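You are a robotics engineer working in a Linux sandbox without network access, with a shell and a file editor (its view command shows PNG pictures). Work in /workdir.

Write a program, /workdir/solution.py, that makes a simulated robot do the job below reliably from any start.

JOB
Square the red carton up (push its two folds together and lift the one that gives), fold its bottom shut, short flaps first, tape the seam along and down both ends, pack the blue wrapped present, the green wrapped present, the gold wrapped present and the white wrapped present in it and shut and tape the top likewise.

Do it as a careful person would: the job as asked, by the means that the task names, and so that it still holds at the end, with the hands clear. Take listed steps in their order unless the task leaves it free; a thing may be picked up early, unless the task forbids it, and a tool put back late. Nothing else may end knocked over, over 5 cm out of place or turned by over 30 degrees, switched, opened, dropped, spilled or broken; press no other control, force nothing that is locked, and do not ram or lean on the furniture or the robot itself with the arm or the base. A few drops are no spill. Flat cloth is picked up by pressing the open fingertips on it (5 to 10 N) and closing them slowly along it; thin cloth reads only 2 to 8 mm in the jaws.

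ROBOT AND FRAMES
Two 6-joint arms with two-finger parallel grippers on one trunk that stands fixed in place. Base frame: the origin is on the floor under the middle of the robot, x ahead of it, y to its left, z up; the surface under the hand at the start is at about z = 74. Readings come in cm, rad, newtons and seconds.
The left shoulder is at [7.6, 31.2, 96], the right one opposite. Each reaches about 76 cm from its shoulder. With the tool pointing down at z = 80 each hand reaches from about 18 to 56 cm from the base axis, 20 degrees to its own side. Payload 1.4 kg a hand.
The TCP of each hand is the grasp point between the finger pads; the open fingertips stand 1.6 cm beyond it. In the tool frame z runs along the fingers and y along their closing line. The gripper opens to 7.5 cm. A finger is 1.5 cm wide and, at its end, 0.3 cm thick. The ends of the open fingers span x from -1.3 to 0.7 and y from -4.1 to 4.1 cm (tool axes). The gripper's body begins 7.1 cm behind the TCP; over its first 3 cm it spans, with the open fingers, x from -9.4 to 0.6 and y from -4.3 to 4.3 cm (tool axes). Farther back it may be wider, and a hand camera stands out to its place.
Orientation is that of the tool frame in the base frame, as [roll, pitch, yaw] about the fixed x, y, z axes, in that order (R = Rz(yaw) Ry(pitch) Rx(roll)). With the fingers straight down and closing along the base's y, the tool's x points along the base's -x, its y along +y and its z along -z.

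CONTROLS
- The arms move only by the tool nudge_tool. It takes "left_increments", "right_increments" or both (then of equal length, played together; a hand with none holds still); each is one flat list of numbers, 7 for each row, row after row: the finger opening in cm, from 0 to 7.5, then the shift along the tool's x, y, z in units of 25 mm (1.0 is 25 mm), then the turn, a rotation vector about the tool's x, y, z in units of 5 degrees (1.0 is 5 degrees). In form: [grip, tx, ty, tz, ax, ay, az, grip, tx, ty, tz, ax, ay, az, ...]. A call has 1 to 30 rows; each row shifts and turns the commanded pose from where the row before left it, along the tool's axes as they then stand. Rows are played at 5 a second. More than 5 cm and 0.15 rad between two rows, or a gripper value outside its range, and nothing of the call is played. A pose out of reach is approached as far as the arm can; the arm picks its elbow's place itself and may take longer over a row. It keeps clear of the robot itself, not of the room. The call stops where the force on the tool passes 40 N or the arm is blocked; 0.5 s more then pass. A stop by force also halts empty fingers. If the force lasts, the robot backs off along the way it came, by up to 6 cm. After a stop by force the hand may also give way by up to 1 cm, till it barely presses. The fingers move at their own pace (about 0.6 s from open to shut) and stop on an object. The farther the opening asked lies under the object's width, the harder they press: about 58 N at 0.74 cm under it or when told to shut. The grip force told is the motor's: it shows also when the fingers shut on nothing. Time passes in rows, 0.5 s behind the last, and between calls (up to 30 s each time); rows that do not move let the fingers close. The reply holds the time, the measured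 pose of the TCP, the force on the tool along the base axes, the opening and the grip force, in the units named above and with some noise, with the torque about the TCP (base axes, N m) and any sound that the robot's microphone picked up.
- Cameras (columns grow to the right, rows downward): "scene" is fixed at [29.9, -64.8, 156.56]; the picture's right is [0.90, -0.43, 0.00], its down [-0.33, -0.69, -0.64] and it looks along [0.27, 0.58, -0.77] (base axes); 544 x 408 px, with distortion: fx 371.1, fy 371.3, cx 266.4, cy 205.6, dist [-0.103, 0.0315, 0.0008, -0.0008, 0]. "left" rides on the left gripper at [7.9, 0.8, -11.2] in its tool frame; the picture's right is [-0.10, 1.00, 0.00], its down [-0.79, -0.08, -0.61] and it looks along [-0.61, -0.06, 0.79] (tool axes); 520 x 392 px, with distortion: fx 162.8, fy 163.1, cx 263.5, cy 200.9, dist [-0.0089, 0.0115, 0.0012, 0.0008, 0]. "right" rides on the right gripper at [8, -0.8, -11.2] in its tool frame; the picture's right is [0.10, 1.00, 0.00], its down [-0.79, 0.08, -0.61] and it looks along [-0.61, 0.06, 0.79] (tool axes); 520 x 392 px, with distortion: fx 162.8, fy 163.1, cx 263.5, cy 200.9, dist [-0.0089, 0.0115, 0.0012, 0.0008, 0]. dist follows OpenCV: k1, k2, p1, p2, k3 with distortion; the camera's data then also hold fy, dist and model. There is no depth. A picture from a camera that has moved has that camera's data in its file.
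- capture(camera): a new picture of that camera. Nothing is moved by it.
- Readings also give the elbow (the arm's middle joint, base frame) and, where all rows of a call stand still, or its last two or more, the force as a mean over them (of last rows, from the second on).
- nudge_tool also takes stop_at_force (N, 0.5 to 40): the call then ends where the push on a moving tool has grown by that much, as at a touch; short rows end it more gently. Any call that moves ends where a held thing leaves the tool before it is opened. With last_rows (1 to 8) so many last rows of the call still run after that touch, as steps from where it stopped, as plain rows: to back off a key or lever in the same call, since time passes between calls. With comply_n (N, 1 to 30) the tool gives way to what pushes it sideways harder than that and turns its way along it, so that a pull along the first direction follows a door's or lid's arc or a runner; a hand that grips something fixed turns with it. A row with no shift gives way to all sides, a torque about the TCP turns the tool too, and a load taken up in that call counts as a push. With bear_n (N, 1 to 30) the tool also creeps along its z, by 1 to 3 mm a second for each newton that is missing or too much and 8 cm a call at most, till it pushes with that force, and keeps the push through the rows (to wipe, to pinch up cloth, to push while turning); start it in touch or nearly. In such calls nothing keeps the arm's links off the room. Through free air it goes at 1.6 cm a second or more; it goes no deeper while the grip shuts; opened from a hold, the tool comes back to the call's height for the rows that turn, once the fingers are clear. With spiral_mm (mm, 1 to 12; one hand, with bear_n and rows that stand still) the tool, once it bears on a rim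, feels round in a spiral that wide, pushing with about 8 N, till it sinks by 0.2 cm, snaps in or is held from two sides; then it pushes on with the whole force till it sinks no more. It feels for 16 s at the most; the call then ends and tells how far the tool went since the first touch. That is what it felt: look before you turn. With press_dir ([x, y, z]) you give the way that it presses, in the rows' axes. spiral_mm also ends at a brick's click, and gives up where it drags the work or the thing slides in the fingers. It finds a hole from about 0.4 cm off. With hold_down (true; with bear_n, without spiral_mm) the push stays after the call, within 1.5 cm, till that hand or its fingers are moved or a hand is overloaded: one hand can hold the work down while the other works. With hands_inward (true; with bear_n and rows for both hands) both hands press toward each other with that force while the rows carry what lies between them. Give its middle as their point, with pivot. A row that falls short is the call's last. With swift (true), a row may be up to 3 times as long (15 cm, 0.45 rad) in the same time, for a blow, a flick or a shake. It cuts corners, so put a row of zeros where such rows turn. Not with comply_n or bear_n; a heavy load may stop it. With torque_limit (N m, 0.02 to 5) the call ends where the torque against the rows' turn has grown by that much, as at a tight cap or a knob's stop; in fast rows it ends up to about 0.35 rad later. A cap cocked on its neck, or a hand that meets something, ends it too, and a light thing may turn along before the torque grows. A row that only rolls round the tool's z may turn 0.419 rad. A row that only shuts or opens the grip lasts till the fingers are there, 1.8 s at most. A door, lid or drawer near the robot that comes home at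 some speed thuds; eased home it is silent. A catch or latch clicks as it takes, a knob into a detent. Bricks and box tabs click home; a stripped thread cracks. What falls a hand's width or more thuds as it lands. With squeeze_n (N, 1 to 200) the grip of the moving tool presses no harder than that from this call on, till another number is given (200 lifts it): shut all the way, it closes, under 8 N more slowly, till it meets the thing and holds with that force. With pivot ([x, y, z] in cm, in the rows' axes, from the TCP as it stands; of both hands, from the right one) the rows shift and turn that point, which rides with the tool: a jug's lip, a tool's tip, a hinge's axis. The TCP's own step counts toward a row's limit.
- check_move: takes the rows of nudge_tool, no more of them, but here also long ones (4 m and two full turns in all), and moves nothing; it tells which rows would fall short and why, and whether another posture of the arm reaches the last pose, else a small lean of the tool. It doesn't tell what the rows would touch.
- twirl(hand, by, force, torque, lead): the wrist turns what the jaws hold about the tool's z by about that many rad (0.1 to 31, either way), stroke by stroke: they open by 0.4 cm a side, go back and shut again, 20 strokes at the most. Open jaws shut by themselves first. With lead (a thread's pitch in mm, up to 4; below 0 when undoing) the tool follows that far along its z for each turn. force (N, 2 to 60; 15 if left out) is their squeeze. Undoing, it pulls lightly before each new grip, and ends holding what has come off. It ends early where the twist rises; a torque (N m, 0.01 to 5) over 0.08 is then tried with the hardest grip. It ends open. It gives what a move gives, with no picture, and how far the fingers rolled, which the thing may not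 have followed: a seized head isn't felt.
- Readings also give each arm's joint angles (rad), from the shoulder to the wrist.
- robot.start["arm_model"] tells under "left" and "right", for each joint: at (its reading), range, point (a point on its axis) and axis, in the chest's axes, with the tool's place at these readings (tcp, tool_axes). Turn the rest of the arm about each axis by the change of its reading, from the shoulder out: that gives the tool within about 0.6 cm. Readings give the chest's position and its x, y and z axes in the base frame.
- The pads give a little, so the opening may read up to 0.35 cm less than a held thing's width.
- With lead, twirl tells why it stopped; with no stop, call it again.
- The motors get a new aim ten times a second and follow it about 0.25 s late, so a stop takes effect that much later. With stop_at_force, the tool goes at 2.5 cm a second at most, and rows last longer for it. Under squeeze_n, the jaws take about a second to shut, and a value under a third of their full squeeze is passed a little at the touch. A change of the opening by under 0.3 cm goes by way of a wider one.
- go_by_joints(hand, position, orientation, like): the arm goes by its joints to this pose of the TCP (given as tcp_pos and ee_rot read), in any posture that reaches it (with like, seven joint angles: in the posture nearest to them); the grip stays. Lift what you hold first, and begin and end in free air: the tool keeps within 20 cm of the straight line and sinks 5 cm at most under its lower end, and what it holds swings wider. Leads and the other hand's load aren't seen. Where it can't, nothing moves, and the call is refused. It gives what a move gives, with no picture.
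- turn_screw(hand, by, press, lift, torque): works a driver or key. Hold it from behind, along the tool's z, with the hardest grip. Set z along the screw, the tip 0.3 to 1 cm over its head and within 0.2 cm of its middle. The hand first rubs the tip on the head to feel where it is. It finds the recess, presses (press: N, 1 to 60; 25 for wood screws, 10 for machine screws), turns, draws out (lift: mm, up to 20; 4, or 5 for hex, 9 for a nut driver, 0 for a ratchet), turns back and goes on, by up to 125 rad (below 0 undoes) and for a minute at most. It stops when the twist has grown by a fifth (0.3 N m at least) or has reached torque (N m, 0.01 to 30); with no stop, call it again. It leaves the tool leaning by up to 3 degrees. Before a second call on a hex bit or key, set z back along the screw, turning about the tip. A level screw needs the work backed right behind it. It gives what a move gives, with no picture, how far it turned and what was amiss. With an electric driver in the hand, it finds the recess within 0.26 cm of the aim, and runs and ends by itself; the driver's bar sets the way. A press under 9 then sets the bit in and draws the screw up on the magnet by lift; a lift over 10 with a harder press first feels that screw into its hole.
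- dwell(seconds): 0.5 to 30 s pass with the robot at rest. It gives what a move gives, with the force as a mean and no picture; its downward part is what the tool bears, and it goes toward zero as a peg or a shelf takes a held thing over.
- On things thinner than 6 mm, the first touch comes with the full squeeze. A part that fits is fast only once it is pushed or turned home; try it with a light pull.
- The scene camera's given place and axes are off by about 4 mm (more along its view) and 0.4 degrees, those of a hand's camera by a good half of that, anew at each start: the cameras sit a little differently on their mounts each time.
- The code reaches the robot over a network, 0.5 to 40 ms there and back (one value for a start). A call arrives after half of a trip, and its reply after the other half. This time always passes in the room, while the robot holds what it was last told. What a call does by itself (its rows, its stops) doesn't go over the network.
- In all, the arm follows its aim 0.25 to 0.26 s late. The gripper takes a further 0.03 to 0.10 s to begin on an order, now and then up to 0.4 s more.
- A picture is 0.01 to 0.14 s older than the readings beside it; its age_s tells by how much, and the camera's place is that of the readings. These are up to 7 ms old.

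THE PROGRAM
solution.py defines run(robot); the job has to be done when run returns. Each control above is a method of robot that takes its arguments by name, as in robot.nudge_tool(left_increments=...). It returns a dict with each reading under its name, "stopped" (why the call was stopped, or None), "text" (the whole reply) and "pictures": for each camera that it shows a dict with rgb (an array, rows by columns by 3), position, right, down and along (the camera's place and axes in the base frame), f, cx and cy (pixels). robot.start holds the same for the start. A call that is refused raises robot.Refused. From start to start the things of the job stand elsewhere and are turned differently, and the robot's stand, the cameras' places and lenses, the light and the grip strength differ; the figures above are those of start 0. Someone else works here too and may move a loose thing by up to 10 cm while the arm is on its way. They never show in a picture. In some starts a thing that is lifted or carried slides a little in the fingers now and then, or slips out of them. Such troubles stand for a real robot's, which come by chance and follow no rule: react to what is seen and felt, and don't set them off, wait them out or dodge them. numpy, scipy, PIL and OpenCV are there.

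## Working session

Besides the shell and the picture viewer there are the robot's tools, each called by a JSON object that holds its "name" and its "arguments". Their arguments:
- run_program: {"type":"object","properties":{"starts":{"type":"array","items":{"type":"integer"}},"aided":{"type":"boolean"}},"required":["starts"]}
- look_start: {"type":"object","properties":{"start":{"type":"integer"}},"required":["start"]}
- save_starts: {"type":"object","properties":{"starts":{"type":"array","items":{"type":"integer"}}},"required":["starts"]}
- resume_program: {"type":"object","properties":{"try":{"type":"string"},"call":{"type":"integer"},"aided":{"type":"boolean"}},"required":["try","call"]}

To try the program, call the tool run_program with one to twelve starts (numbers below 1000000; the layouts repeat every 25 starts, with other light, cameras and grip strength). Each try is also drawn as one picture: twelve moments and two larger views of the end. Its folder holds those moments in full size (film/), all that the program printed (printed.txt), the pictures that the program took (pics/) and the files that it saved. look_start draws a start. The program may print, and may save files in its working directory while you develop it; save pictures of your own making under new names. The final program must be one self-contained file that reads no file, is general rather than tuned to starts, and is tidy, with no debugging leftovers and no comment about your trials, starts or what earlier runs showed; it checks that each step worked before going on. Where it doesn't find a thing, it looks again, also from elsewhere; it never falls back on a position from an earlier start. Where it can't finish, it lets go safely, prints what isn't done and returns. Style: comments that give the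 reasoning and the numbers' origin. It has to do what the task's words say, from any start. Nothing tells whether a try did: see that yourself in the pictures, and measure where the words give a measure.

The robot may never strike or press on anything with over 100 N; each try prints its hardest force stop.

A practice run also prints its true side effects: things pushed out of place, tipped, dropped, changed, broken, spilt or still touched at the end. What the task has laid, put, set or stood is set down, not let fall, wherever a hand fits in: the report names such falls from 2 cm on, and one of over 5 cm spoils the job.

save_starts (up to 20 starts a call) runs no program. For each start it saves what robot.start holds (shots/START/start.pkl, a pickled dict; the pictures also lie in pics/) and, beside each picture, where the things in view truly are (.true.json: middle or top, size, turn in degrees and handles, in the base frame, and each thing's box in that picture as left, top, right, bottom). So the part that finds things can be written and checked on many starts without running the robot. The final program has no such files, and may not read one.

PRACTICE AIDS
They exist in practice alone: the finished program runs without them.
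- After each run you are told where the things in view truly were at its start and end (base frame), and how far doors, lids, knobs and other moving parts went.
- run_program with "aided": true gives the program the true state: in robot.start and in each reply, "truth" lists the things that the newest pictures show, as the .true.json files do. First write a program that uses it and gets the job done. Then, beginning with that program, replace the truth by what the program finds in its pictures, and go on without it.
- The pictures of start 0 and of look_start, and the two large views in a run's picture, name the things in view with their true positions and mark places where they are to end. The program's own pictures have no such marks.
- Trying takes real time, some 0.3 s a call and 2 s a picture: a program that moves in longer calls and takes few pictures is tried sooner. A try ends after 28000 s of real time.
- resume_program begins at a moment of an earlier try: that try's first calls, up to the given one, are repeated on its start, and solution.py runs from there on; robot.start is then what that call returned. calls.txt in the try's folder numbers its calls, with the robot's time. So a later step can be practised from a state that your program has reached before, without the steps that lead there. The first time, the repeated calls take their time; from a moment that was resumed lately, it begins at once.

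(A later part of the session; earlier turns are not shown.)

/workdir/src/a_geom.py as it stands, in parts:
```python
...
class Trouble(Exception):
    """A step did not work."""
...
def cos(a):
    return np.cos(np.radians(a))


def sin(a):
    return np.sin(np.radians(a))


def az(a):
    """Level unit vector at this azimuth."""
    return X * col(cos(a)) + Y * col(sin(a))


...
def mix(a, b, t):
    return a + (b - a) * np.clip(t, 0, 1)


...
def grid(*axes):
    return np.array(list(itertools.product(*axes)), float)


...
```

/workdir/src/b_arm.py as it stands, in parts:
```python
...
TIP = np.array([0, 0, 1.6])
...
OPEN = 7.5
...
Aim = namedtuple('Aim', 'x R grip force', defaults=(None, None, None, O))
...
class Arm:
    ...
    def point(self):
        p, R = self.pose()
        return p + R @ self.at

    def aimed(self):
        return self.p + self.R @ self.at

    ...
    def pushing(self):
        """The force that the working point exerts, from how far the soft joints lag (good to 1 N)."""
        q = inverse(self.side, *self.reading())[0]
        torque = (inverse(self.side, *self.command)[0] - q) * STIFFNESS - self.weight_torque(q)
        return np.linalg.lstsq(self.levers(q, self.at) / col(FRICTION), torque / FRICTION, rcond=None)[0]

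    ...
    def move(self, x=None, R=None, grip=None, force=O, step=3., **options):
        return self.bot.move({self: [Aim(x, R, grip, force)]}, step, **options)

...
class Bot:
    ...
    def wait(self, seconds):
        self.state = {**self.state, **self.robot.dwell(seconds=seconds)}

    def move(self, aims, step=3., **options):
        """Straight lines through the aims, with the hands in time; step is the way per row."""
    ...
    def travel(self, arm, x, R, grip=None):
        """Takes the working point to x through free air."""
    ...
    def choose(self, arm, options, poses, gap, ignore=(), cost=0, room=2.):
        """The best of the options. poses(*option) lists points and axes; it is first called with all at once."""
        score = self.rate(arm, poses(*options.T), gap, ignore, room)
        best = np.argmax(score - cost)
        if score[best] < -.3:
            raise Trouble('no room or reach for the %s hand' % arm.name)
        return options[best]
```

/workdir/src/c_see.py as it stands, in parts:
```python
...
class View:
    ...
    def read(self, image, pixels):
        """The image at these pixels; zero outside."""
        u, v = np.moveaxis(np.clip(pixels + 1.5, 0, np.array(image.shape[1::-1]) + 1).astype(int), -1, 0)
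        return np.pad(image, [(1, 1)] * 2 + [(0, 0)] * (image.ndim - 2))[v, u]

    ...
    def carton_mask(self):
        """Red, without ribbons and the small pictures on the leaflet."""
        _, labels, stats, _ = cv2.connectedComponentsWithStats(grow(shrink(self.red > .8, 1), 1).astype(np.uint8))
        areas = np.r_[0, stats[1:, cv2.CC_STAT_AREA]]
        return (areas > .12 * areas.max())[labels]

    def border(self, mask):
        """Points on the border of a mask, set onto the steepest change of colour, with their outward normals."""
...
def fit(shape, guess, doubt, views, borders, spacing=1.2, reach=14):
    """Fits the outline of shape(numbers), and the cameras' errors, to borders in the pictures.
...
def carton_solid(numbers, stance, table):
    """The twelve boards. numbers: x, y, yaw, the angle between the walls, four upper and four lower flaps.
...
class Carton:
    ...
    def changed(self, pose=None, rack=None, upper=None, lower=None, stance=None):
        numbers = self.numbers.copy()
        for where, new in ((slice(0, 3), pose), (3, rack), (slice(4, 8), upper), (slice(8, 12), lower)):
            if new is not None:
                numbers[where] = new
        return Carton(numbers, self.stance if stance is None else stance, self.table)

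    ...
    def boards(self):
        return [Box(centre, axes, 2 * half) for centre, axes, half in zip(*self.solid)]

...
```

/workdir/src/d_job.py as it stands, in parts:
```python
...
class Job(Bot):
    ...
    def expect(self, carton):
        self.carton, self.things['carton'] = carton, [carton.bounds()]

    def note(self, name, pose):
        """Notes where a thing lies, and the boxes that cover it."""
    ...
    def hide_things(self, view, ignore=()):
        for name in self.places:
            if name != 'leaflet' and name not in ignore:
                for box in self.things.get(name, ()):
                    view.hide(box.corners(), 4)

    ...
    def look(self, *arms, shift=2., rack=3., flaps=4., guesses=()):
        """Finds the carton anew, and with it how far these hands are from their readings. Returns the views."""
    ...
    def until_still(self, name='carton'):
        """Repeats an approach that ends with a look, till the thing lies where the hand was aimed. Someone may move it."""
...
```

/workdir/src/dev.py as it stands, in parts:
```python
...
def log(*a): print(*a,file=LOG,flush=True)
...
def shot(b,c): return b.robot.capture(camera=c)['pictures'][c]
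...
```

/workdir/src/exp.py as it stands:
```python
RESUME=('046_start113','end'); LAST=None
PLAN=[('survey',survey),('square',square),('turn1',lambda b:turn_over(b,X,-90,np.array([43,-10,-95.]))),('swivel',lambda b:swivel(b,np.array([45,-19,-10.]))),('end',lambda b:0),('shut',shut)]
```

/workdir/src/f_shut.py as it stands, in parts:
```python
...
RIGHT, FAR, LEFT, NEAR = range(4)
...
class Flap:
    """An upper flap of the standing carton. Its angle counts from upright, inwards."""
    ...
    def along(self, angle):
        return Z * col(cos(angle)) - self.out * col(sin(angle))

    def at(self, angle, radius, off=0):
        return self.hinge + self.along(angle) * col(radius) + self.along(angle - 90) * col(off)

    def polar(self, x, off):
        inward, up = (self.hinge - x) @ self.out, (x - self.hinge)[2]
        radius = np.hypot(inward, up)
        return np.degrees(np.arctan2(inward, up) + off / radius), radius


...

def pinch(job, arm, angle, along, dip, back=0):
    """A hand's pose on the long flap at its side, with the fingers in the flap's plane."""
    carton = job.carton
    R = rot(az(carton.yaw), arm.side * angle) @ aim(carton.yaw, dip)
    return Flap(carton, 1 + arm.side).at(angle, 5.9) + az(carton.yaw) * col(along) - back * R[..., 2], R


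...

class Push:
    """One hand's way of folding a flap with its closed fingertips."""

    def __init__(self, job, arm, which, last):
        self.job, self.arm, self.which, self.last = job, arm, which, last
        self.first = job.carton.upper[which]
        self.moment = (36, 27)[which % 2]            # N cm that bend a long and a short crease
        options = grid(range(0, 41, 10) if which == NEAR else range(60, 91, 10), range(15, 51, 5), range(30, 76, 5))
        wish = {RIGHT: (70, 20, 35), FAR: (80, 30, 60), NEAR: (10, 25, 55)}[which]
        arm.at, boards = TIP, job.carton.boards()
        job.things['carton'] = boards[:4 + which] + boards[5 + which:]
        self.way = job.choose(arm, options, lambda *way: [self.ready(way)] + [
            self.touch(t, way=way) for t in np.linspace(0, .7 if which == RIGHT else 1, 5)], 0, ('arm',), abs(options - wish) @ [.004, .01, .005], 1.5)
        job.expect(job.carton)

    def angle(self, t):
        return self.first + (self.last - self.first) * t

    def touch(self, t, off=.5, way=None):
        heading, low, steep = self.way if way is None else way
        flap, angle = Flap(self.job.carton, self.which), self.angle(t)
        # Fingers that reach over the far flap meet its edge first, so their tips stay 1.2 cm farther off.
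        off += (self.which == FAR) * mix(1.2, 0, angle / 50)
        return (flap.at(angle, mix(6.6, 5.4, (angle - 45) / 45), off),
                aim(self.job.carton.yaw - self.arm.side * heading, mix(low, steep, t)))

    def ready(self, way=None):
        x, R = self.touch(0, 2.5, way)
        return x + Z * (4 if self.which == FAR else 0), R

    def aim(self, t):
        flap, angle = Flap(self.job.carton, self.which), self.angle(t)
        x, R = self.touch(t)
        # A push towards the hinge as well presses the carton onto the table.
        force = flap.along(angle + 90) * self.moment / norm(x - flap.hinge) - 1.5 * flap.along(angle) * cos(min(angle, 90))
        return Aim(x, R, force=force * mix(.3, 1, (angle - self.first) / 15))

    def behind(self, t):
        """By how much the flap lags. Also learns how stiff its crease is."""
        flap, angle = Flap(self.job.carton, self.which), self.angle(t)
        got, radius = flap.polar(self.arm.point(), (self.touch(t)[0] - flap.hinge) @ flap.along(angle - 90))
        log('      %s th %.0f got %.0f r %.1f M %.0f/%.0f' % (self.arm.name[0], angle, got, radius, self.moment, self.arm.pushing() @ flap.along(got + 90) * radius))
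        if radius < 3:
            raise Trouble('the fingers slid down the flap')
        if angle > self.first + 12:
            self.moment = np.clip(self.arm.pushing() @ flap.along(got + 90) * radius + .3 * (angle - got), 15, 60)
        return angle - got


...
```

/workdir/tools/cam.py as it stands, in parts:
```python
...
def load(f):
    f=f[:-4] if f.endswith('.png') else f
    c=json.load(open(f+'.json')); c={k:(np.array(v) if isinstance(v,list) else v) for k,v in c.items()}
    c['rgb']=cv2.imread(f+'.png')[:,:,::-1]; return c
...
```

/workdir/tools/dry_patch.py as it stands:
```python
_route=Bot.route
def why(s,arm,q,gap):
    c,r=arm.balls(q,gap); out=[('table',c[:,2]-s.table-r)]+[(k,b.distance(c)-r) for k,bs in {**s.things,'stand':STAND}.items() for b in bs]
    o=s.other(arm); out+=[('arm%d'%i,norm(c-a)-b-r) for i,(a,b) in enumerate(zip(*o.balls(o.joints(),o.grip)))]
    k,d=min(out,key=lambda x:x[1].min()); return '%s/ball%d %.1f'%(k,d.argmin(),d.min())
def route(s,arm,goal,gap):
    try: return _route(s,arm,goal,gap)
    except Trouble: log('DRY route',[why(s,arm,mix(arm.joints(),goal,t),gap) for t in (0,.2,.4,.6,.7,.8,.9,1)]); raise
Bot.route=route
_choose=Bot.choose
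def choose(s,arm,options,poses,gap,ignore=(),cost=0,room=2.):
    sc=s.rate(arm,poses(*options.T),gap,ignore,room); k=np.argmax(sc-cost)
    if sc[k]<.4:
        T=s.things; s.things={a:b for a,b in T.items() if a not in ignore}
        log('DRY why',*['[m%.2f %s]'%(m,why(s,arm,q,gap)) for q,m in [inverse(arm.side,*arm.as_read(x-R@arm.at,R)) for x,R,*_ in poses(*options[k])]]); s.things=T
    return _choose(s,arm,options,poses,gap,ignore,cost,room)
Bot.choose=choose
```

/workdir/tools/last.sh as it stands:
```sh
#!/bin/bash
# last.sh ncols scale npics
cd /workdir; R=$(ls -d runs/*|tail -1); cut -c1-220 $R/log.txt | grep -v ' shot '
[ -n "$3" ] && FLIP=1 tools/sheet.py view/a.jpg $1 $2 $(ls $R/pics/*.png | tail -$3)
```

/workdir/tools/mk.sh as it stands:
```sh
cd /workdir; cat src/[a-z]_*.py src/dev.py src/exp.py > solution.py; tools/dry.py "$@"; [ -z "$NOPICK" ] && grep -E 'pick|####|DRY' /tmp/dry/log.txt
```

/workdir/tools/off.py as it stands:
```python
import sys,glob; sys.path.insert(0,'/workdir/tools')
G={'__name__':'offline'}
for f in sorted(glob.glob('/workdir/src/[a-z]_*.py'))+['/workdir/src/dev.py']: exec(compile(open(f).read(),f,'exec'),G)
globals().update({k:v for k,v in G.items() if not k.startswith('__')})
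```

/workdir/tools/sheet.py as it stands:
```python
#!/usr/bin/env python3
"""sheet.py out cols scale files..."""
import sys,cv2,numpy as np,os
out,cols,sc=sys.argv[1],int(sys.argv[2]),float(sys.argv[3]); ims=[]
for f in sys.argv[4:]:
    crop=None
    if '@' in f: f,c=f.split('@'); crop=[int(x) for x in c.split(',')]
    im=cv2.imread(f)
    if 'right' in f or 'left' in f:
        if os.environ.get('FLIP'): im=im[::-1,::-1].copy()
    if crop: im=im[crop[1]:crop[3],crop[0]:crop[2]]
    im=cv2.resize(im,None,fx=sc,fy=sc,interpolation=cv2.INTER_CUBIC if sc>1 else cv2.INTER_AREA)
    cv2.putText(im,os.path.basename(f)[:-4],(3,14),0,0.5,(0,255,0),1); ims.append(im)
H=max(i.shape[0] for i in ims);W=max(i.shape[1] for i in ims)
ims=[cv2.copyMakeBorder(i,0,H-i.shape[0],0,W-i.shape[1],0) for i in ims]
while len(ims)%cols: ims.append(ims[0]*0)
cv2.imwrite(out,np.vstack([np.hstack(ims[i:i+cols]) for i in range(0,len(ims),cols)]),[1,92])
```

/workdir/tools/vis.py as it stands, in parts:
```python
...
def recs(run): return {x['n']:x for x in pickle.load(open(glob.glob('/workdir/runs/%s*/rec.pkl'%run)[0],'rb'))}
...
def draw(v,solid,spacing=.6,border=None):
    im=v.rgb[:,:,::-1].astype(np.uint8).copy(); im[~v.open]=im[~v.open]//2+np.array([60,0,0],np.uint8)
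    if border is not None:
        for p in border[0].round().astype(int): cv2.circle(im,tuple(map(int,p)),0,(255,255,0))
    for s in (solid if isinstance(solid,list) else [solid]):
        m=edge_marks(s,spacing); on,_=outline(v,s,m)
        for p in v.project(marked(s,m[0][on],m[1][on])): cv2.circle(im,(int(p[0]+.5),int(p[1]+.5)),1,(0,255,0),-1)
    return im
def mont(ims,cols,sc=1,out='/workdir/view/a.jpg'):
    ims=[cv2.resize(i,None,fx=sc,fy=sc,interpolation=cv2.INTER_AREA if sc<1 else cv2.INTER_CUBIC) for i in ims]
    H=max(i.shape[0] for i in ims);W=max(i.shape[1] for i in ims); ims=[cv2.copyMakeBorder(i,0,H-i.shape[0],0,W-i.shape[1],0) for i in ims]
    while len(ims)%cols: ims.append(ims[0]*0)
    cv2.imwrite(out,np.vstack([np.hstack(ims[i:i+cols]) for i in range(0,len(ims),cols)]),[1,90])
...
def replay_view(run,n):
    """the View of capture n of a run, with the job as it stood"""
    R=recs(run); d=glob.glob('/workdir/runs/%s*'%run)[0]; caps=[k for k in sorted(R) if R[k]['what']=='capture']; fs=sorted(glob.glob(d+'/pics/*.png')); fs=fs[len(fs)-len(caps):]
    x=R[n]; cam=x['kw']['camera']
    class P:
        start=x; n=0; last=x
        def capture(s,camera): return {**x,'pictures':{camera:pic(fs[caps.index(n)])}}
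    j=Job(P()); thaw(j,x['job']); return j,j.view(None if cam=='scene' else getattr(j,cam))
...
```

View /workdir/runs/049_start113/film.png

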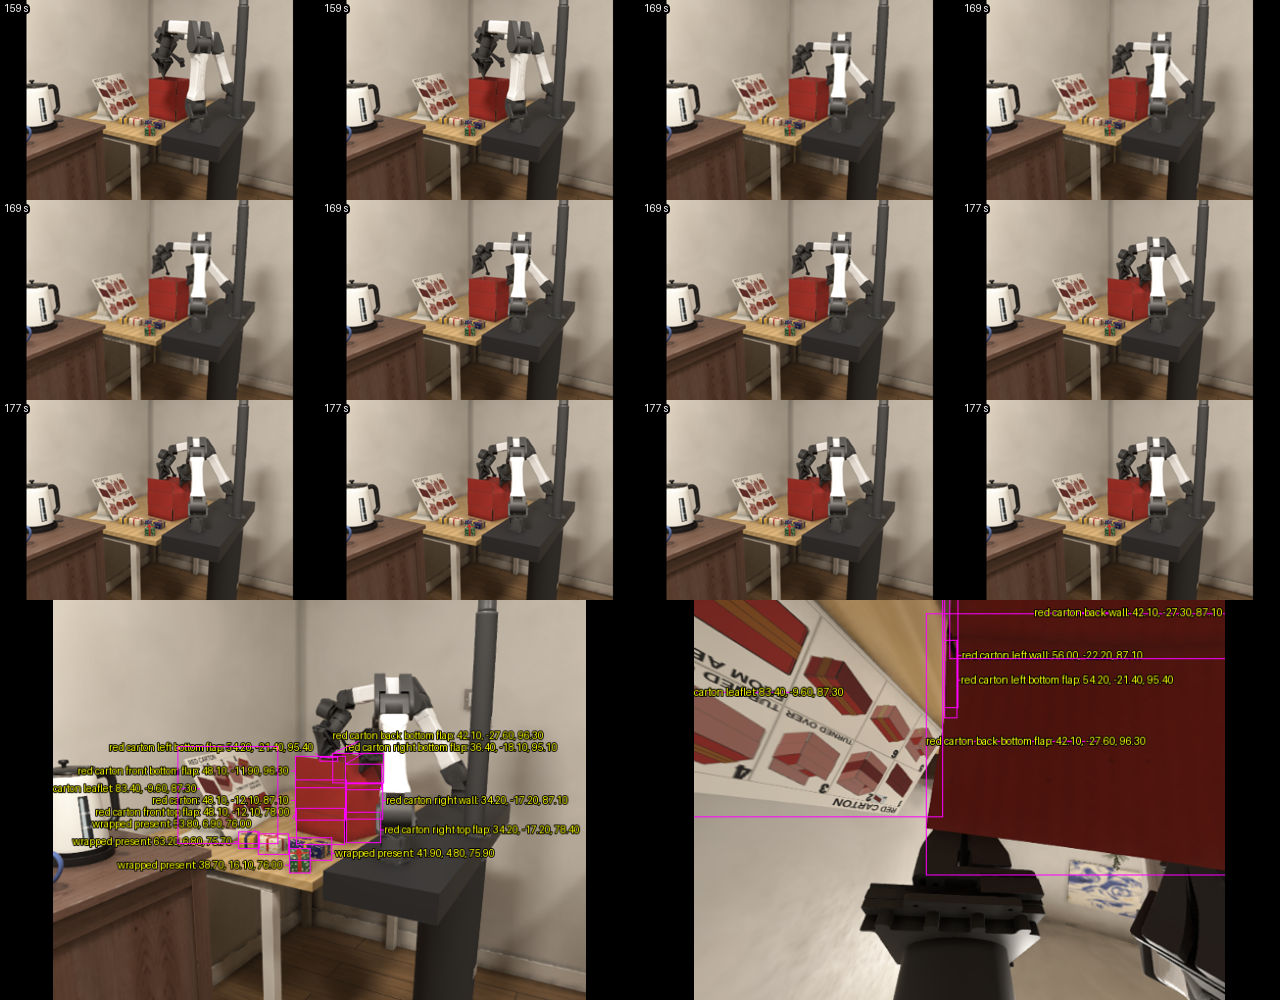

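```bash
cd /workdir && cat old/exp_tape.py | head -220
```

```text
RESUME=('036',176)
def pick(b,arm,G,poses,gap,ignore=(),cost=0,room=2.):
    g,s=b.choose(arm,G,poses,gap,ignore,cost,room); log('pick',arm.name,'%.2f'%s,g); return poses(g)
def carton(b,C,yaw,top): b.things['carton']=Box([*C[:2],(74+top)/2],yaw,[22.7,16.7,top-74])
def swivel(b,a,C0,y0,C1,y1):
    def poses(g):
        out=[]
        for t in [-1]+list(np.linspace(0,1,10))+[2]:
            y=mix(y0,y1,t); n=az(y); z=-Z*col(cos(g[1]))+az(y+90)*col(sin(g[1]))
            out.append((mix(C0,C1,t)-8.17*n+col(g[0])*az(y+90)+Z*(5.9+4*abs(t-np.clip(t,0,1))),frame(z,np.cross(n*col(g[2]),z))))
        return out
    G=grid((-6,-3,0,3,6),range(-50,51,10),(1,-1)); a.at=TIP
    P=pick(b,a,G,poses,5,('carton',),abs(G[:,0])*.005)
    b.travel(a,*P[0],5); a.move(*P[1],step=1); a.move(grip=0); note(b)
    b.move({a:P[2:-1]},1.5); a.move(grip=4); a.move(*P[-1],step=1.5); note(b)
class Flap:
    def __init__(s,hinge,out,M): s.hinge,s.out,s.M=hinge,out,M
    def axes(s,th): return Z*cos(th)-s.out*sin(th),s.out*cos(th)+Z*sin(th)
    def at(s,th,r,off=.5): d,n=s.axes(th); return s.hinge+r*d+off*n
    def polar(s,x,off=.5):
        u,h=(s.hinge-x)@s.out,(x-s.hinge)[2]; r=np.hypot(u,h); return np.degrees(np.arctan2(u,h)+off/r),r
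def fold(b,arm,flap,ths,r,R,down=1.,others=None):
    th0=flap.polar(arm.point())[0]
    for th in ths:
        for again in range(3):
            aims=[]
            for t in np.linspace(th0,th,3)[1:]:
                d,n=flap.axes(t); aims.append(Aim(flap.at(t,r(t)),R(t),None,(-n*flap.M/r(t)-d*down*cos(min(t,90)))*np.clip(t/15+.3,0,1)))
            b.move({arm:aims,**{a:[f(th)]*2 for a,f in (others or {}).items()}},.6)
            got,rr=flap.polar(arm.point()); M=-arm.pushing()@flap.axes(got)[1]*rr; log('      th %.0f got %.0f r %.1f M %.0f'%(th,got,rr,M))
            if th>=15: flap.M=np.clip(M+(th-got)*.3,15,60)
            th0=th
            if rr<r(th)-2.5: raise Trouble('slid')
            if got>th-8: break
        else: raise Trouble('flap')
def shut(b,C,yaw):
    A,B=b.right,b.left; s,l=az(yaw),az(yaw+90); A.at=B.at=TIP
    A.shift(9*Z); A.move(C-.8*l+5*Z+.1*s,aim(yaw+82,54),7.5); QUIET[0]=False
    x=C-.8*l+.1*s; A.move(x+3*Z); x=x-(A.point()-x)@s*s; A.move(x-.8*Z,force=-3*Z,step=.7)
    left=Flap(C+8.17*l-3.2*s,l,36); RB=lambda th:aim(yaw-45,mix(20,40,th/80)); r=lambda t:mix(6.8,5.6,(t-45)/45)
    b.travel(B,left.at(-20,6.8),RB(0),0)
    fold(b,B,left,(0,15,30,45),r,RB,2.5,{A:lambda th:Aim(None,force=-3*Z+l*np.interp(th,[0,15,45],[0,3,2]))}); shot(b,'scene')
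    A.shift(-9*A.R[:,2]+3*Z,step=1.5)
    fold(b,B,left,(65,88),r,RB); B.move(force=-12*Z)
    right=Flap(C-8.17*l+1*s,-l,36); RA=lambda th:aim(yaw+70,mix(20,32,th/80))
    A.move(right.at(-20,6.8)+5*Z,RA(0),0); A.shift(-5*Z)
    fold(b,A,right,(0,15,35,60,88),r,RA,2.5,{B:lambda th:Aim(None,force=-12*Z-l*np.interp(th,[0,15,45,80],[0,3,2,0]))})
    b.move({a:[Aim(None,force=-10*Z)] for a in (A,B)}); shot(b,'scene')
    x=B.aimed(); R0=B.R; R1=R0@rot(Z,15); R1=R1 if R1[2,1]<0 else R0@rot(Z,-15)
    B.move(x,R1,force=-8*Z,step=1)
    b.play({B:[(x-R1@(TIP+g/2*Y),R1,g,-8*Z) for g in np.linspace(.75,7.5,10)]}); B.at=TIP+3.75*Y
    B.move(x,R0,force=-8*Z,step=1); B.at=TIP; B.move(force=-18*Z,step=1)
    A.shift(-8*l+6*Z); shot(b,'left'); shot(b,'right'); shot(b,'scene')
GUNB=np.array([(-4,0,0,2),(0,0,0,2),(4,0,0,2),(12.4,2.45,0,5.7),(19,-1.5,0,2),(23.4,-3.3,0,1.25)])
def take(b,g,beta=30,uu=4):
    A=b.right; u=az(g['yaw']); H=np.array(g['handles'][0]); G=rot(Z,g['yaw']); b.things['gun']=Box(g['centre'],g['yaw'],g['size'])
    R=frame(-Z*cos(beta)+u*sin(beta),-u); P=H+uu*u-.3*Z; A.at=O
    b.travel(A,P+8*Z-2*u,R,5.5); A.move(P,step=1); A.move(grip=0); del b.things['gun']
    p,Rm=A.pose(); Gt=Rm.T@G; o=Rm.T@(H-p); A.Gt=Gt
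    A.at=o+Gt@[23.4,-3.3,0]; A.load=(4.4,o+Gt@[10,0,0]); A.held=np.c_[o+GUNB[:,:3]@Gt.T,GUNB[:,3]]; A.shift(10*Z)
def att(A,gam,head):
    f=az(head); u=f*cos(gam)-Z*sin(gam); v=f*sin(gam)+Z*cos(gam)
    return np.column_stack([u,v,np.cross(u,v)])@A.Gt.T
def peek(b,a,T,azs,els,ds):
    def poses(g):
        d=aim(g[0],g[1],g[3]); R=aim(g[0]+g[4],g[1],g[3])@rot(Y,12); return [(T-d[...,2]*col(g[2])-R@CAMERA+R@a.at,R)]
    P=pick(b,a,grid(azs,els,ds,(-40,0,40),(-45,-20,0,20,45)),poses,a.grip); b.travel(a,*P[0]); return shot(b,a.name)
def experiment(b):
    true_things(b); C,yaw=where(b); carton(b,C,yaw,93)
    A,B=b.right,b.left; s,l=az(yaw),az(yaw+90); B.at=TIP; F=rot(Z,yaw)
    st={'lat':0}
    def go(x,z,gam,fs,fz,step=.6):
        ok=A.move(C+F@[x,st['lat'],z],att(A,gam,yaw),None,fs*s+fz*Z,step); m=(A.point()-C)@F; st['lat']=np.clip(st['lat']-.6*m[1],-1.5,1.5)
        note(b,'aim %.1f %.1f g%.0f'%(x,z,gam),'at',f1(m),'F',f1(A.pushing()@F))
        if not ok: raise Trouble('stop')
        return m
    m=(A.point()-C)@F
    x=C+6*l-2*s; b.travel(B,x+3*Z,aim(yaw-45,53),0); B.move(x+.3*Z,aim(yaw-45,56),force=-1*Z,step=1); B.move(force=-14*Z,step=1)
    h=m[2]
    for x in np.arange(-10,-15,-.5):
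        m=go(x,h,42,0,-2.5)
        if m[2]<h-1.2: break
    w=-12; m=go(w,-1.5,42,2,-.5); w=m[0]; B.move(force=-14*Z-2.5*s,step=1)
    for f in (3.5,4,4.5,5,5.5): m=go(w,-1.7,42,f,-.5)
    for z in np.arange(-2.2,-6.5,-.5): m=go(w,z,42,5.5,-1); log(f1(np.degrees(inverse(-1,*A.command)[0]-inverse(-1,*A.pose())[0]),0))
    for g in (46,50,54,58,62,66):
        m=go(w,z,g,3,0)
        if 'snap' in b.state['text']: break
    go(m[0]-3,-4.5,g,0,0); go(m[0]-4,5,50,0,0); B.move(force=O,step=1); B.shift(5*Z+10*l); note(b)
    G=rot(Z,-3); x=np.array([45.5,-56,76.9])+G@[23.4,-3.3,0]; b.travel(A,x+6*Z,G@A.Gt.T); A.move(x,step=1); A.load=(0,O); A.shift(O); A.move(grip=5.5); A.held=np.zeros((0,4)); A.at=TIP; A.shift(8*Z)
    peek(b,B,C-11*s,range(-60,-5,5),(20,30,40),(18,20,24)); peek(b,A,C+11*s-3*Z,range(100,150,5),(0,10,20,30,40),(14,18,20)); shot(b,'scene')
```

```bash
cd /workdir && sed -n '/^def experiment/,$p' runs/035_start21/solution.py | head -70; echo ------; sed -n '/^def experiment/,$p' runs/036_start21/solution.py | head -70; cat tools/dry.py | head -80
```

```text
def experiment(b):
    true_things(b); C,yaw=where(b); carton(b,C,yaw,98)
    A,B=b.right,b.left; s,l=az(yaw),az(yaw+90); B.at=TIP
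    x=C-6*s; b.travel(B,x+7*Z,aim(yaw-30,46),7.5); QUIET[0]=False
    B.move(x+3.5*Z,aim(yaw-30,50),force=-1*Z,step=1); B.move(x+2*Z,force=-6*Z,step=.7); B.move(x+.6*Z,aim(yaw-30,53),grip=5,force=-12*Z,step=.7);B.move(x+.3*Z,force=-16*Z,step=.7); shot(b,'left'); QUIET[0]=True
    C,yaw=where(b); s,l=az(yaw),az(yaw+90); F=rot(Z,yaw); del b.things['carton']; carton(b,C,yaw,93)
    b.travel(A,C+14.5*s+3*Z,att(A,62,yaw)); A.move(C+14.5*s-4*Z,att(A,72,yaw),step=1.5); note(b,'ready'); shot(b,'scene')
    st={'lat':0}
    def go(x,z,gam,fs,fz,step=.6):
        ok=A.move(C+F@[x,st['lat'],z],att(A,gam,yaw),None,fs*s+fz*Z,step); m=(A.point()-C)@F; st['lat']=np.clip(st['lat']-.6*m[1],-1.5,1.5)
        note(b,'aim %.1f %.1f g%.0f'%(x,z,gam),'at',f1(m),'F',f1(A.pushing()@F))
        if not ok: raise Trouble('stop')
        return m
    m=go(13,-4,72,0,0); m=go(12,-4,72,-1,0); m=go(m[0],-4,72,-3,0); m=go(m[0],-4,72,-3,0); w=m[0]
    for z in (-2.5,-1): m=go(w,z,63-2*z,-3,0)
    for z in np.arange(-.4,3.5,.4):
        m=go(w,z,62,-2,0)
        if m[0]<w-1: break
    m=go(m[0],m[2],60,0,-3); m=go(m[0],m[2],60,0,-6)
    for x in (9,7.5,6): m=go(x,m[2],60,-.5,-6)
    shot(b,'left'); B.move(force=O,step=1); note(b,'released'); B.shift(3*Z+3*l,step=1); note(b); B.shift(10*l+2*Z); shot(b,'left')
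------
def experiment(b):
    true_things(b); C,yaw=where(b); carton(b,C,yaw,93)
    A,B=b.right,b.left; s,l=az(yaw),az(yaw+90); B.at=TIP; F=rot(Z,yaw)
    st={'lat':0}
    def go(x,z,gam,fs,fz,step=.6):
        ok=A.move(C+F@[x,st['lat'],z],att(A,gam,yaw),None,fs*s+fz*Z,step); m=(A.point()-C)@F; st['lat']=np.clip(st['lat']-.6*m[1],-1.5,1.5)
        note(b,'aim %.1f %.1f g%.0f'%(x,z,gam),'at',f1(m),'F',f1(A.pushing()@F))
        if not ok: raise Trouble('stop')
        return m
    m=(A.point()-C)@F
    for x in (3,0,-3,-6,-9): m=go(x,m[2],np.interp(x,[-9,6],[45,60]),-.7,-6,1)
    x=C+5.5*l+1*s; b.travel(B,x+3*Z,aim(yaw-50,44),0); B.move(x+.3*Z,force=-1*Z,step=1); B.move(force=-11*Z,step=1); shot(b,'left')
    h=m[2]
    for x in np.arange(-10,-15,-.5):
        m=go(x,h,42,0,-2.5)
        if m[2]<h-1.2: break
    m=go(m[0],m[2],42,2,0); m=go(m[0],m[2],42,3,0)
    for z in (-2,-3.3,-4.5): m=go(m[0],z,42,3,-.7)
    shot(b,'left')
    for g in (46,50,54,58,62,66):
        m=go(m[0],-4.5,g,3,0)
        if 'snap' in b.state['text']: break
    go(m[0]-3,-4.5,g,0,0); go(m[0]-4,5,50,0,0); B.move(force=O,step=1); B.shift(5*Z+10*l); note(b)
    b.travel(A,np.array([55,-45,90]),att(A,50,-30))
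    peek(b,B,C-11*s,range(-60,-5,5),(20,30,40),(18,20,24)); peek(b,B,C+8*s,range(-130,-90,5),(20,30,40),(18,20,24)); shot(b,'scene')
#!/usr/bin/env python3
"""dry.py [survey number] : plays solution.py on ideal arms; pictures show what is expected"""
import sys,os,pickle,numpy as np,glob,time
sys.path.insert(0,'/workdir/tools'); from scipy.spatial.transform import Rotation as Rot
os.makedirs('/tmp/dry',exist_ok=True); os.chdir('/tmp/dry')
M={'__name__':'dry'}; exec(compile(open('/workdir/solution.py').read(),'/workdir/solution.py','exec'),M)
Job=M['Job']
def look(s,*arms,guesses=(),**k): return [None]*(len(arms)+1)
Job.look=look; Job.find=lambda s,*a,**k:True; Job.view=lambda s,a=None:None
exec(open('/workdir/tools/dry_patch.py').read(),M)
class Fake:
    Refused=RuntimeError
    def __init__(s,d,state,first):
        s.d,s.first=d,first; s.start=dict(state,text='',stopped=None); s.start.pop('truth',None); s.r=dict(s.start); s.r['time_s']=0
    def setup(s,b): s.bot=b; M['thaw'](b,s.d)
    def capture(s,camera): return dict(s.r,pictures={camera:{}})
    def dwell(s,seconds): return s.r
    def nudge_tool(s,**k):
        s.r=dict(s.r)
        for a in (s.bot.left,s.bot.right):
            h=a.name
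            if h+'_increments' not in k: continue
            p,R=a.as_read(a.p,a.R); s.r.update({h+'_tcp_pos':p,h+'_ee_rot':Rot.from_matrix(R).as_euler('xyz'),h+'_finger_gap':max(a.grip,getattr(a,'dry_gap',0))})
        s.r['time_s']+=.5+.2*len(list(k.values())[0])/7
        return s.r
def one(f):
    try: t0=time.time(); M['run'](f); print('dry ok sim %.0f cpu %.1f'%(f.r['time_s'],time.time()-t0))
    except Exception as e:
        import traceback; print(''.join('  line %d %s\n'%(f.lineno,f.line[:140]) for f in traceback.extract_tb(e.__traceback__) if f.filename.endswith('solution.py') and f.name not in('play','row','move','shift','run')),repr(e))
if len(sys.argv)>1:
    for k in sys.argv[1:]:
        M['log']('#### ',k); print(k,end=' ')
        if k.isdigit(): one(Fake(*pickle.load(open('/workdir/view/surveys.pkl','rb'))[int(k)],'square'))
        else:
            run,step=k.split(':'); n,d,st=pickle.load(open(glob.glob('/workdir/runs/%s*/marks.pkl'%run)[0],'rb'))[step]; one(Fake(d,st,step))
elif M['RESUME']:
    run,step=M['RESUME']; n,d,st=pickle.load(open(glob.glob('/workdir/runs/%s*/marks.pkl'%run)[0],'rb'))[step]; print('resume at call',n); one(Fake(d,st,step))
```

```bash
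cd /workdir && python3 - <<'E'
s=open('src/f_shut.py').read()
a=s.index('def pinch(job')
s=s[:a]+'''class Push:
    """One hand's way of folding a flap with its fingertips."""

    def __init__(self, job, arm, which, last):
        self.job, self.arm, self.which, self.last = job, arm, which, last
        self.first = job.carton.upper[which]
        self.moment = (36, 27)[which % 2]            # N cm that bend a long and a short crease
        # Two fingertips side by side keep the near wall from turning, which would shear the carton.
        self.gap = OPEN if which == NEAR else 0
        options = grid([0] if which == NEAR else range(40, 91, 10), range(15, 51, 5), range(30, 76, 5))
        wish = {RIGHT: (70, 20, 35), FAR: (80, 30, 60), LEFT: (70, 20, 35), NEAR: (0, 20, 55)}[which]
        arm.at, boards = TIP, job.carton.boards()
        job.things['carton'] = boards[:4 + which] + boards[5 + which:]
        self.way = job.choose(arm, options, lambda *way: [self.ready(way)] + [
            self.touch(t, way=way) for t in np.linspace(0, 1 if which % 2 else .7, 5)],
            self.gap, ('arm',), abs(options - wish) @ [.004, .01, .005], 1.5)
        job.expect(job.carton)

    def angle(self, t):
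        return self.first + (self.last - self.first) * t

    def touch(self, t, off=.5, way=None):
        heading, low, steep = self.way if way is None else way
        carton, angle = self.job.carton, self.angle(t)
        x = Flap(carton, self.which).at(angle, mix(6.6, 5.4, (angle - 45) / 45), off)
        if self.which == FAR:
            # Fingers that reach over from the side meet this flap's edge first, 3 cm short of their tips.
            x = x + 1.5 * az(carton.yaw + 90) + Flap(carton, FAR).along(angle - 90) * mix(1.2, 0, angle / 50)
        return x, aim(carton.yaw - self.arm.side * heading, mix(low, steep, t))

    def ready(self, way=None):
        x, R = self.touch(0, 2.5, way)
        return x + Z * (4 if self.which == FAR else 0), R

    def aim(self, t):
        flap, angle = Flap(self.job.carton, self.which), self.angle(t)
        x, R = self.touch(t)
        # A push towards the hinge as well presses the carton onto the table.
        force = flap.along(angle + 90) * self.moment / flap.polar(x, 0)[1] - 1.5 * flap.along(angle) * cos(min(angle, 90))
        return Aim(x, R, force=force * mix(.3, 1, (angle - self.first) / 15))

    def behind(self, t):
        """By how much the flap lags. Also learns how stiff its crease is."""
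        flap, angle = Flap(self.job.carton, self.which), self.angle(t)
        got, radius = flap.polar(self.arm.point(), (self.touch(t)[0] - flap.hinge) @ flap.along(angle - 90))
        log('      %s th %.0f got %.0f r %.1f M %.0f/%.0f' % (self.arm.name[0], angle, got, radius, self.moment, self.arm.pushing() @ flap.along(got + 90) * radius))
        if radius < 3:
            raise Trouble('the fingers slid down the flap')
        if angle > self.first + 12:
            self.moment = np.clip(self.arm.pushing() @ flap.along(got + 90) * radius + .3 * (angle - got), 15, 60)
        return angle - got


def push_flaps(job, flaps, last):
    """Folds two opposite flaps at once to this angle, so that each hand holds the carton against the other's push."""
    for _ in job.until_still():
        pushes = [Push(job, arm, which, last) for arm, which in flaps.items()]
        for push in pushes:
            job.travel(push.arm, *push.ready(), push.gap)
        job.look(*flaps, shift=.7)
    job.move({push.arm: [push.ready(), push.touch(0, 2)] for push in pushes}, 1.5)
    before = 0
    for t in np.r_[0, np.linspace(.14, 1, int(last / 22) + 1)]:
        for _ in range(3):
            job.move({push.arm: [push.aim((before + t) / 2), push.aim(t)] for push in pushes}, .7)
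            before = t
            lag = np.mean([push.behind(t) for push in pushes])
            note(job)
            if lag < 7:
                break
        else:
            raise Trouble('a flap does not fold')
    return pushes


def shut(job):
    left, right = job.left, job.right
    pushes = push_flaps(job, {right: FAR, left: NEAR}, 126)
    shot(job,'left'); shot(job,'right')
    job.wait(30)
    note(job, 'held')
    job.move({push.arm: [push.touch(.8, 1), push.touch(.6, 2)] for push in pushes}, 1)
    note(job, 'let go')
    job.move({arm: [Aim(arm.aimed() + 6 * Z)] for arm in (left, right)})
    job.wait(20)
    note(job, 'later')
    shot(job,'left')
'''
open('src/f_shut.py','w').write(s)
E
tools/mk.sh
```

```text
resume at call 88
dry ok sim 23 cpu 1.2
DRY why [m0.20 carton/ball18 3.9] [m0.53 carton/ball17 2.9] [m0.65 carton/ball17 3.6] [m0.64 carton/ball17 2.4] [m0.59 carton/ball17 0.7] [m0.51 carton/ball17 0.3]
   pick choose right 0.32 [80. 30. 70.]
   pick choose left 0.53 [ 0. 20. 50.]
```

{"name": "resume_program", "arguments": {"try": "046_start113", "call": 88, "aided": true}}

```text
start 113: the program ran to its end; ended at 236 s after 20 calls; force stops 0; side effects: none; picture: runs/050_start113/film.png
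truly, at the start (base frame, cm): wrapped present middle [41.9, 3.3, 75.9], turned -7.0 degrees; red carton inside top [42.3, -13.9, 82.3], turned -84.0 degrees; wrapped present middle [38.7, 16.1, 76.0], turned 124.0 degrees; wrapped present middle [63.2, 6.8, 75.7], turned -67.0 degrees; wrapped present middle [53.8, 6.9, 76.0], turned -3.0 degrees; red carton left bottom flap middle [37.7, -11.4, 74.8], turned to 0.0 degrees (shut 90.0, open 0.0); red carton front bottom flap middle [37.7, -14.4, 74.2], turned to 0.0 degrees (shut 90.0, open 0.0); red carton back bottom flap middle [39.4, -30.3, 75.1], turned to 0.0 degrees (shut 90.0, open 0.0); red carton left wall middle [46.4, -10.4, 74.8], turned to 2.0 degrees (shut 90.0, open 0.0); red carton back wall middle [48.5, -29.3, 75.1], turned to 178.0 degrees (shut 90.0, open 0.0); red carton left top flap middle [55.1, -9.5, 74.8], turned to 0.0 degrees (shut 90.0, open 0.0); red carton front top flap middle [55.8, -12.5, 74.2], turned to 0.0 degrees (shut 90.0, open 0.0); red carton back top flap middle [57.5, -28.4, 75.1], turned to 0.0 degrees (shut 90.0, open 0.0)
truly, at the end (base frame, cm): red carton middle [45.9, -10.9, 87.1], turned 171.0 degrees; wrapped present middle [41.9, 4.8, 75.9], turned -4.0 degrees; red carton inside top [44.6, -19.0, 91.6], turned 171.0 degrees; wrapped present middle [38.7, 16.1, 76.0], turned 124.0 degrees; wrapped present middle [63.2, 6.8, 75.7], turned -67.0 degrees; wrapped present middle [53.8, 6.9, 76.0], turned -3.0 degrees; red carton right bottom flap middle [37.3, -18.0, 92.2], turned to 85.2 degrees (shut 90.0, open 0.0); red carton left bottom flap middle [51.5, -19.9, 93.0], turned to 73.4 degrees (shut 90.0, open 0.0); red carton back bottom flap middle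 [42.7, -27.0, 96.3], turned to -0.5 degrees (shut 90.0, open 0.0); red carton front bottom flap middle [45.9, -10.8, 96.3], turned to -1.2 degrees (shut 90.0, open 0.0); red carton right wall middle [33.3, -17.2, 87.1], turned to 87.6 degrees (shut 90.0, open 0.0); red carton back wall middle [42.7, -27.0, 87.1], turned to 92.4 degrees (shut 90.0, open 0.0); red carton left wall middle [55.4, -20.7, 87.1], turned to 87.6 degrees (shut 90.0, open 0.0); red carton right top flap middle [33.3, -17.2, 78.4], turned to -0.0 degrees (shut 90.0, open 0.0); red carton front top flap middle [45.9, -11.0, 78.0], turned to 1.5 degrees (shut 90.0, open 0.0); carton leaflet middle [83.4, -9.6, 87.3], turned -78.0 degrees
truly, parts that move: red carton left bottom flap turns from 90 (shut) to 0 (open) degrees: 0 at the start, 0 to 121.8 on the way, 73.4 at the end; red carton front bottom flap turns from 90 (shut) to 0 (open) degrees: 0 at the start, -1.2 to 0 on the way, -1.2 at the end; red carton back bottom flap turns from 90 (shut) to 0 (open) degrees: 0 at the start, -1.8 to 0 on the way, -0.5 at the end; red carton left wall turns from 90 (shut) to 0 (open) degrees: 2 at the start, 2 to 91.5 on the way, 87.6 at the end; red carton back wall turns from 90 (shut) to 0 (open) degrees: 178 at the start, 88.5 to 178 on the way, 92.4 at the end; red carton left top flap turns from 90 (shut) to 0 (open) degrees: 0 at the start, 0 to 1.4 on the way, 1.4 at the end; red carton front top flap turns from 90 (shut) to 0 (open) degrees: 0 at the start, 0 to 2.1 on the way, 1.5 at the end; red carton back top flap turns from 90 (shut) to 0 (open) degrees: 0 at the start, 0 to 1.8 on the way, 0.2 at the end
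```

```bash
cd /workdir && tools/last.sh 3 0.9 3
```

```text
== end 88 t159
== shut 88 t159
   pick __init__ right 0.32 [80. 30. 70.]
   pick __init__ left 0.53 [ 0. 20. 50.]
93 see 44.5,-19.2,87.0/-9 r92 f0,1,0,-0 q0.78 116/143 48/53 21/30 r 0.0,0.0,-0.4,-2.8,-0.0,0.8 l -0.2,0.3,-0.1,2.6,2.5,-0.6 T 44.8,-19.0,87.1/172 r92  
      r th -0 got 1 r 6.4 M 27/8
      l th -0 got -2 r 6.8 M 27/13
95 T 44.7,-18.9,87.1/172 r88 lb5 rb3
      r th 17 got 25 r 5.6 M 27/17
      l th 17 got 13 r 6.5 M 27/38
96 T 44.8,-19.2,87.1/172 r87 lb22 rb16
      r th 39 got 30 r 5.6 M 15/20
      l th 39 got 37 r 6.1 M 39/42
97 T 44.9,-19.2,87.1/172 r87 lb28 rb45
      r th 61 got 49 r 5.3 M 23/25
      l th 61 got 59 r 5.6 M 43/42
98 T 44.9,-19.1,87.1/171 r87 lb49 rb74
      r th 83 got 84 r 5.2 M 29/24
      l th 83 got 113 r 5.3 M 43/19
99 T 44.5,-19.1,87.1/171 r88 lb82 rb125
      r th 104 got 105 r 5.1 M 24/20
      l th 104 got 103 r 5.2 M 15/19
100 T 44.5,-19.1,87.1/171 r88 lb102 rb117
      r th 126 got 125 r 5.0 M 20/19
      l th 126 got 131 r 5.0 M 19/18
101 T 44.5,-19.1,87.1/171 r88 lb121 rb140
104 held T 44.5,-19.1,87.1/171 r- lb122 rb140
105 let go T 44.3,-18.9,87.1/171 r- lb73 rb85
   !! 106 ['left hand out of reach, approached as far as the arm can: row 2 (row 2: the arm would meet the other arm; shor', 'right hand out of reach, approached as far as the arm can: row 2 (row 2: the arm would meet th
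107 later T 44.3,-18.9,87.1/171 r- lb73 rb85
== end 108 t236
```

```bash
cd /workdir && cat tools/vis.py | head -50; cat > /tmp/t1.py <<'E'
import sys; sys.path.insert(0,'/workdir/tools')
import pickle,numpy as np
from scipy.spatial.transform import Rotation as Rot
np.set_printoptions(precision=2,suppress=True,linewidth=170)
rec=pickle.load(open('/workdir/runs/050_start113/rec.pkl','rb'))
for r in rec:
    if 95<=r['n']<=101:
        T={t['name']:t for t in r['truth']}
        f=T['red carton right bottom flap']; w=T['red carton right wall']
        R=Rot.from_euler('xyz',r['left_ee_rot']).as_matrix(); p=np.array(r['left_tcp_pos'])+R[:,2]*1.6
        s=np.array([np.cos(np.radians(-8.5)),np.sin(np.radians(-8.5)),0]); h=np.array(w['centre'])+[0,0,4.7]
        c=np.array(f['centre'])-h; th=np.radians(f['now'])
        d=s*np.sin(th)+np.array([0,0,1])*np.cos(th); n=-s*np.cos(th)+np.array([0,0,1])*np.sin(th)
        print(r['n'],f['now'],'flapc',c@s,c[2].round(2),'tip r %.2f off %.2f'%((p-h)@d,(p-h)@n),'flap centre off %.2f'%(c@n),'y',R[:,1],'z',R[:,2],r['left_finger_gap'])
E
python3 /tmp/t1.py
```

```text
import sys; sys.path.insert(0,'/workdir/tools')
from off import *; import off,json,glob,pickle,os
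def pic(f):
    f=f[:-4] if f.endswith('.png') else f
    c=json.load(open(f+'.json')); c['rgb']=cv2.imread(f+'.png')[:,:,::-1]; return c
def recs(run): return {x['n']:x for x in pickle.load(open(glob.glob('/workdir/runs/%s*/rec.pkl'%run)[0],'rb'))}
def tpose(x,h): return np.array(x[h+'_tcp_pos']),Rotation.from_euler('xyz',x[h+'_ee_rot']).as_matrix()
def draw(v,solid,spacing=.6,border=None):
    im=v.rgb[:,:,::-1].astype(np.uint8).copy(); im[~v.open]=im[~v.open]//2+np.array([60,0,0],np.uint8)
    if border is not None:
        for p in border[0].round().astype(int): cv2.circle(im,tuple(map(int,p)),0,(255,255,0))
    for s in (solid if isinstance(solid,list) else [solid]):
        m=edge_marks(s,spacing); on,_=outline(v,s,m)
        for p in v.project(marked(s,m[0][on],m[1][on])): cv2.circle(im,(int(p[0]+.5),int(p[1]+.5)),1,(0,255,0),-1)
    return im
def mont(ims,cols,sc=1,out='/workdir/view/a.jpg'):
    ims=[cv2.resize(i,None,fx=sc,fy=sc,interpolation=cv2.INTER_AREA if sc<1 else cv2.INTER_CUBIC) for i in ims]
    H=max(i.shape[0] for i in ims);W=max(i.shape[1] for i in ims); ims=[cv2.copyMakeBorder(i,0,H-i.shape[0],0,W-i.shape[1],0) for i in ims]
    while len(ims)%cols: ims.append(ims[0]*0)
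    cv2.imwrite(out,np.vstack([np.hstack(ims[i:i+cols]) for i in range(0,len(ims),cols)]),[1,90])
def hand_mask(v,p,R,gap):
    """own gripper"""
    v.open&=~grow((abs(v.red)<.3)&(abs(v.blue)<.27)&(v.light<125)&(np.arange(v.red.shape[0])[:,None]>165),1)
def replay_view(run,n):
    """the View of capture n of a run, with the job as it stood"""
    R=recs(run); d=glob.glob('/workdir/runs/%s*'%run)[0]; caps=[k for k in sorted(R) if R[k]['what']=='capture']; fs=sorted(glob.glob(d+'/pics/*.png')); fs=fs[len(fs)-len(caps):]
    x=R[n]; cam=x['kw']['camera']
    class P:
        start=x; n=0; last=x
        def capture(s,camera): return {**x,'pictures':{camera:pic(fs[caps.index(n)])}}
    j=Job(P()); thaw(j,x['job']); return j,j.view(None if cam=='scene' else getattr(j,cam))
off.G['log']=lambda *a:None
95 3.0 flapc 0.19780317267237915 4.1 tip r 6.82 off 0.97 flap centre off 0.02 y [ 0.14  0.99 -0.03] z [ 0.95 -0.14 -0.29] 7.52
96 16.4 flapc 1.2311618593731795 3.9 tip r 6.55 off 0.98 flap centre off -0.08 y [ 0.15  0.99 -0.03] z [ 0.92 -0.15 -0.37] 7.48
97 45.1 flapc 2.8579300640911374 2.9 tip r 5.93 off 1.59 flap centre off 0.04 y [ 0.16  0.99 -0.03] z [ 0.88 -0.16 -0.45] 7.52
98 73.6 flapc 3.97540939601517 1.2 tip r 5.19 off 2.02 flap centre off 0.03 y [ 0.16  0.99 -0.03] z [ 0.84 -0.15 -0.53] 7.48
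99 125.3 flapc 3.3524379957720956 -2.3 tip r 5.21 off 1.94 flap centre off 0.06 y [0.14 0.99 0.01] z [ 0.77 -0.1  -0.63] 7.52
100 116.7 flapc 3.678704637006591 -1.8 tip r 5.19 off 2.00 flap centre off 0.04 y [ 0.15  0.99 -0.02] z [ 0.74 -0.12 -0.66] 7.52
101 139.8 flapc 2.660126891418752 -3.1 tip r 5.00 off 1.61 flap centre off 0.03 y [ 0.16  0.99 -0.01] z [ 0.67 -0.12 -0.73] 7.52
```

View /workdir/view/a.jpg

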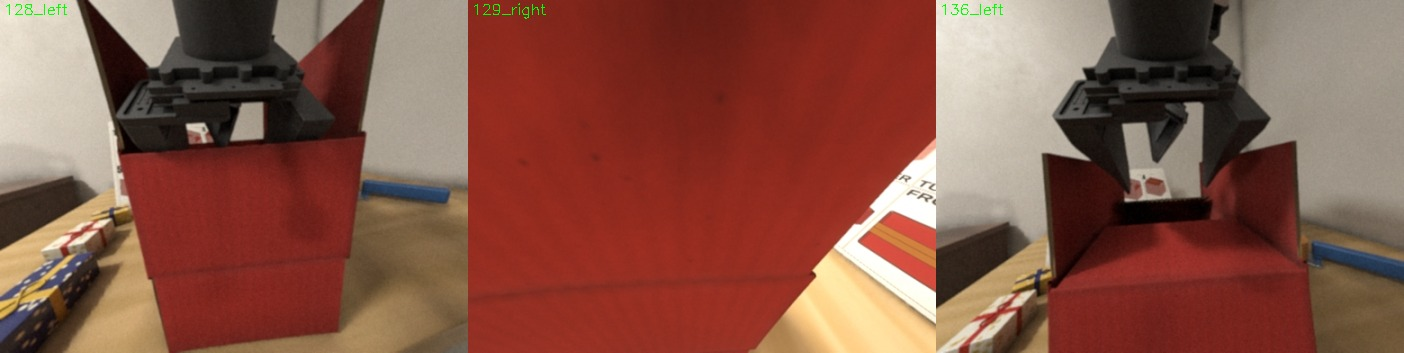

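```bash
cd /workdir && cat > /tmp/t2.py <<'E'
import sys; sys.path.insert(0,'/workdir/tools')
from vis import *
R=recs('050'); ims=[]
for n,up,pose,rack in ((93,[0,0,0,0],[44.8,-19,-8],92),(102,[0,122,-1,140],[44.5,-19.05,-9],87.6),(108,[0,73,-1,85],[44.35,-18.95,-9],87.6)):
  for k in range(n-2,n+1):
    if k in R and R[k]['what']=='capture' and R[k]['kw']['camera']=='left':
      j,v=replay_view('050',k); j.hide_things(v)
      print(j.carton.numbers)
      for rk in (rack,180-rack):
        c=j.carton.changed(pose,rk,up); v.doubt=np.repeat([1.5,4],3); b=v.border(v.carton_mask())
        r=fit(lambda n:carton_solid(n,c.stance,74),c.numbers,np.r_[.05,.05,.3,.3,np.ones(4),np.zeros(4)],[v],[b]); print(k,rk,r[1],v.error)
        if rk==rack: ims.append(draw(v,carton_solid(r[0],c.stance,74),border=b)[::-1,::-1])
mont(ims,3,1)
E
python3 /tmp/t2.py
```

```text
[ 44.32 -18.7   -9.34  93.11  -0.88  -0.2    0.65  -0.18   0.     0.     0.     0.  ]
93 92 [[23 30]] [ 0.2   0.55 -1.75  2.67  2.24 -1.43]
93 88 [[27 30]] [ 0.06  0.39 -1.87  2.75  2.47 -1.84]
[ 44.46 -19.19  -8.65  92.04   0.3    0.62   0.16  -0.21   0.     0.     0.     0.  ]
102 87.6 [[59 71]] [ 0.42  1.23 -1.04  2.17  3.22 -0.82]
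102 92.4 [[49 62]] [ 0.35  1.49 -1.11  2.04  3.01  3.77]
[ 44.46 -19.19  -8.65  92.04   0.3    0.62   0.16  -0.21   0.     0.     0.     0.  ]
108 87.6 [[32 40]] [ 0.07  0.94 -1.61  1.54  0.95 -0.84]
108 92.4 [[33 39]] [ 0.19  1.44 -1.61  2.25  1.2  -0.14]
```

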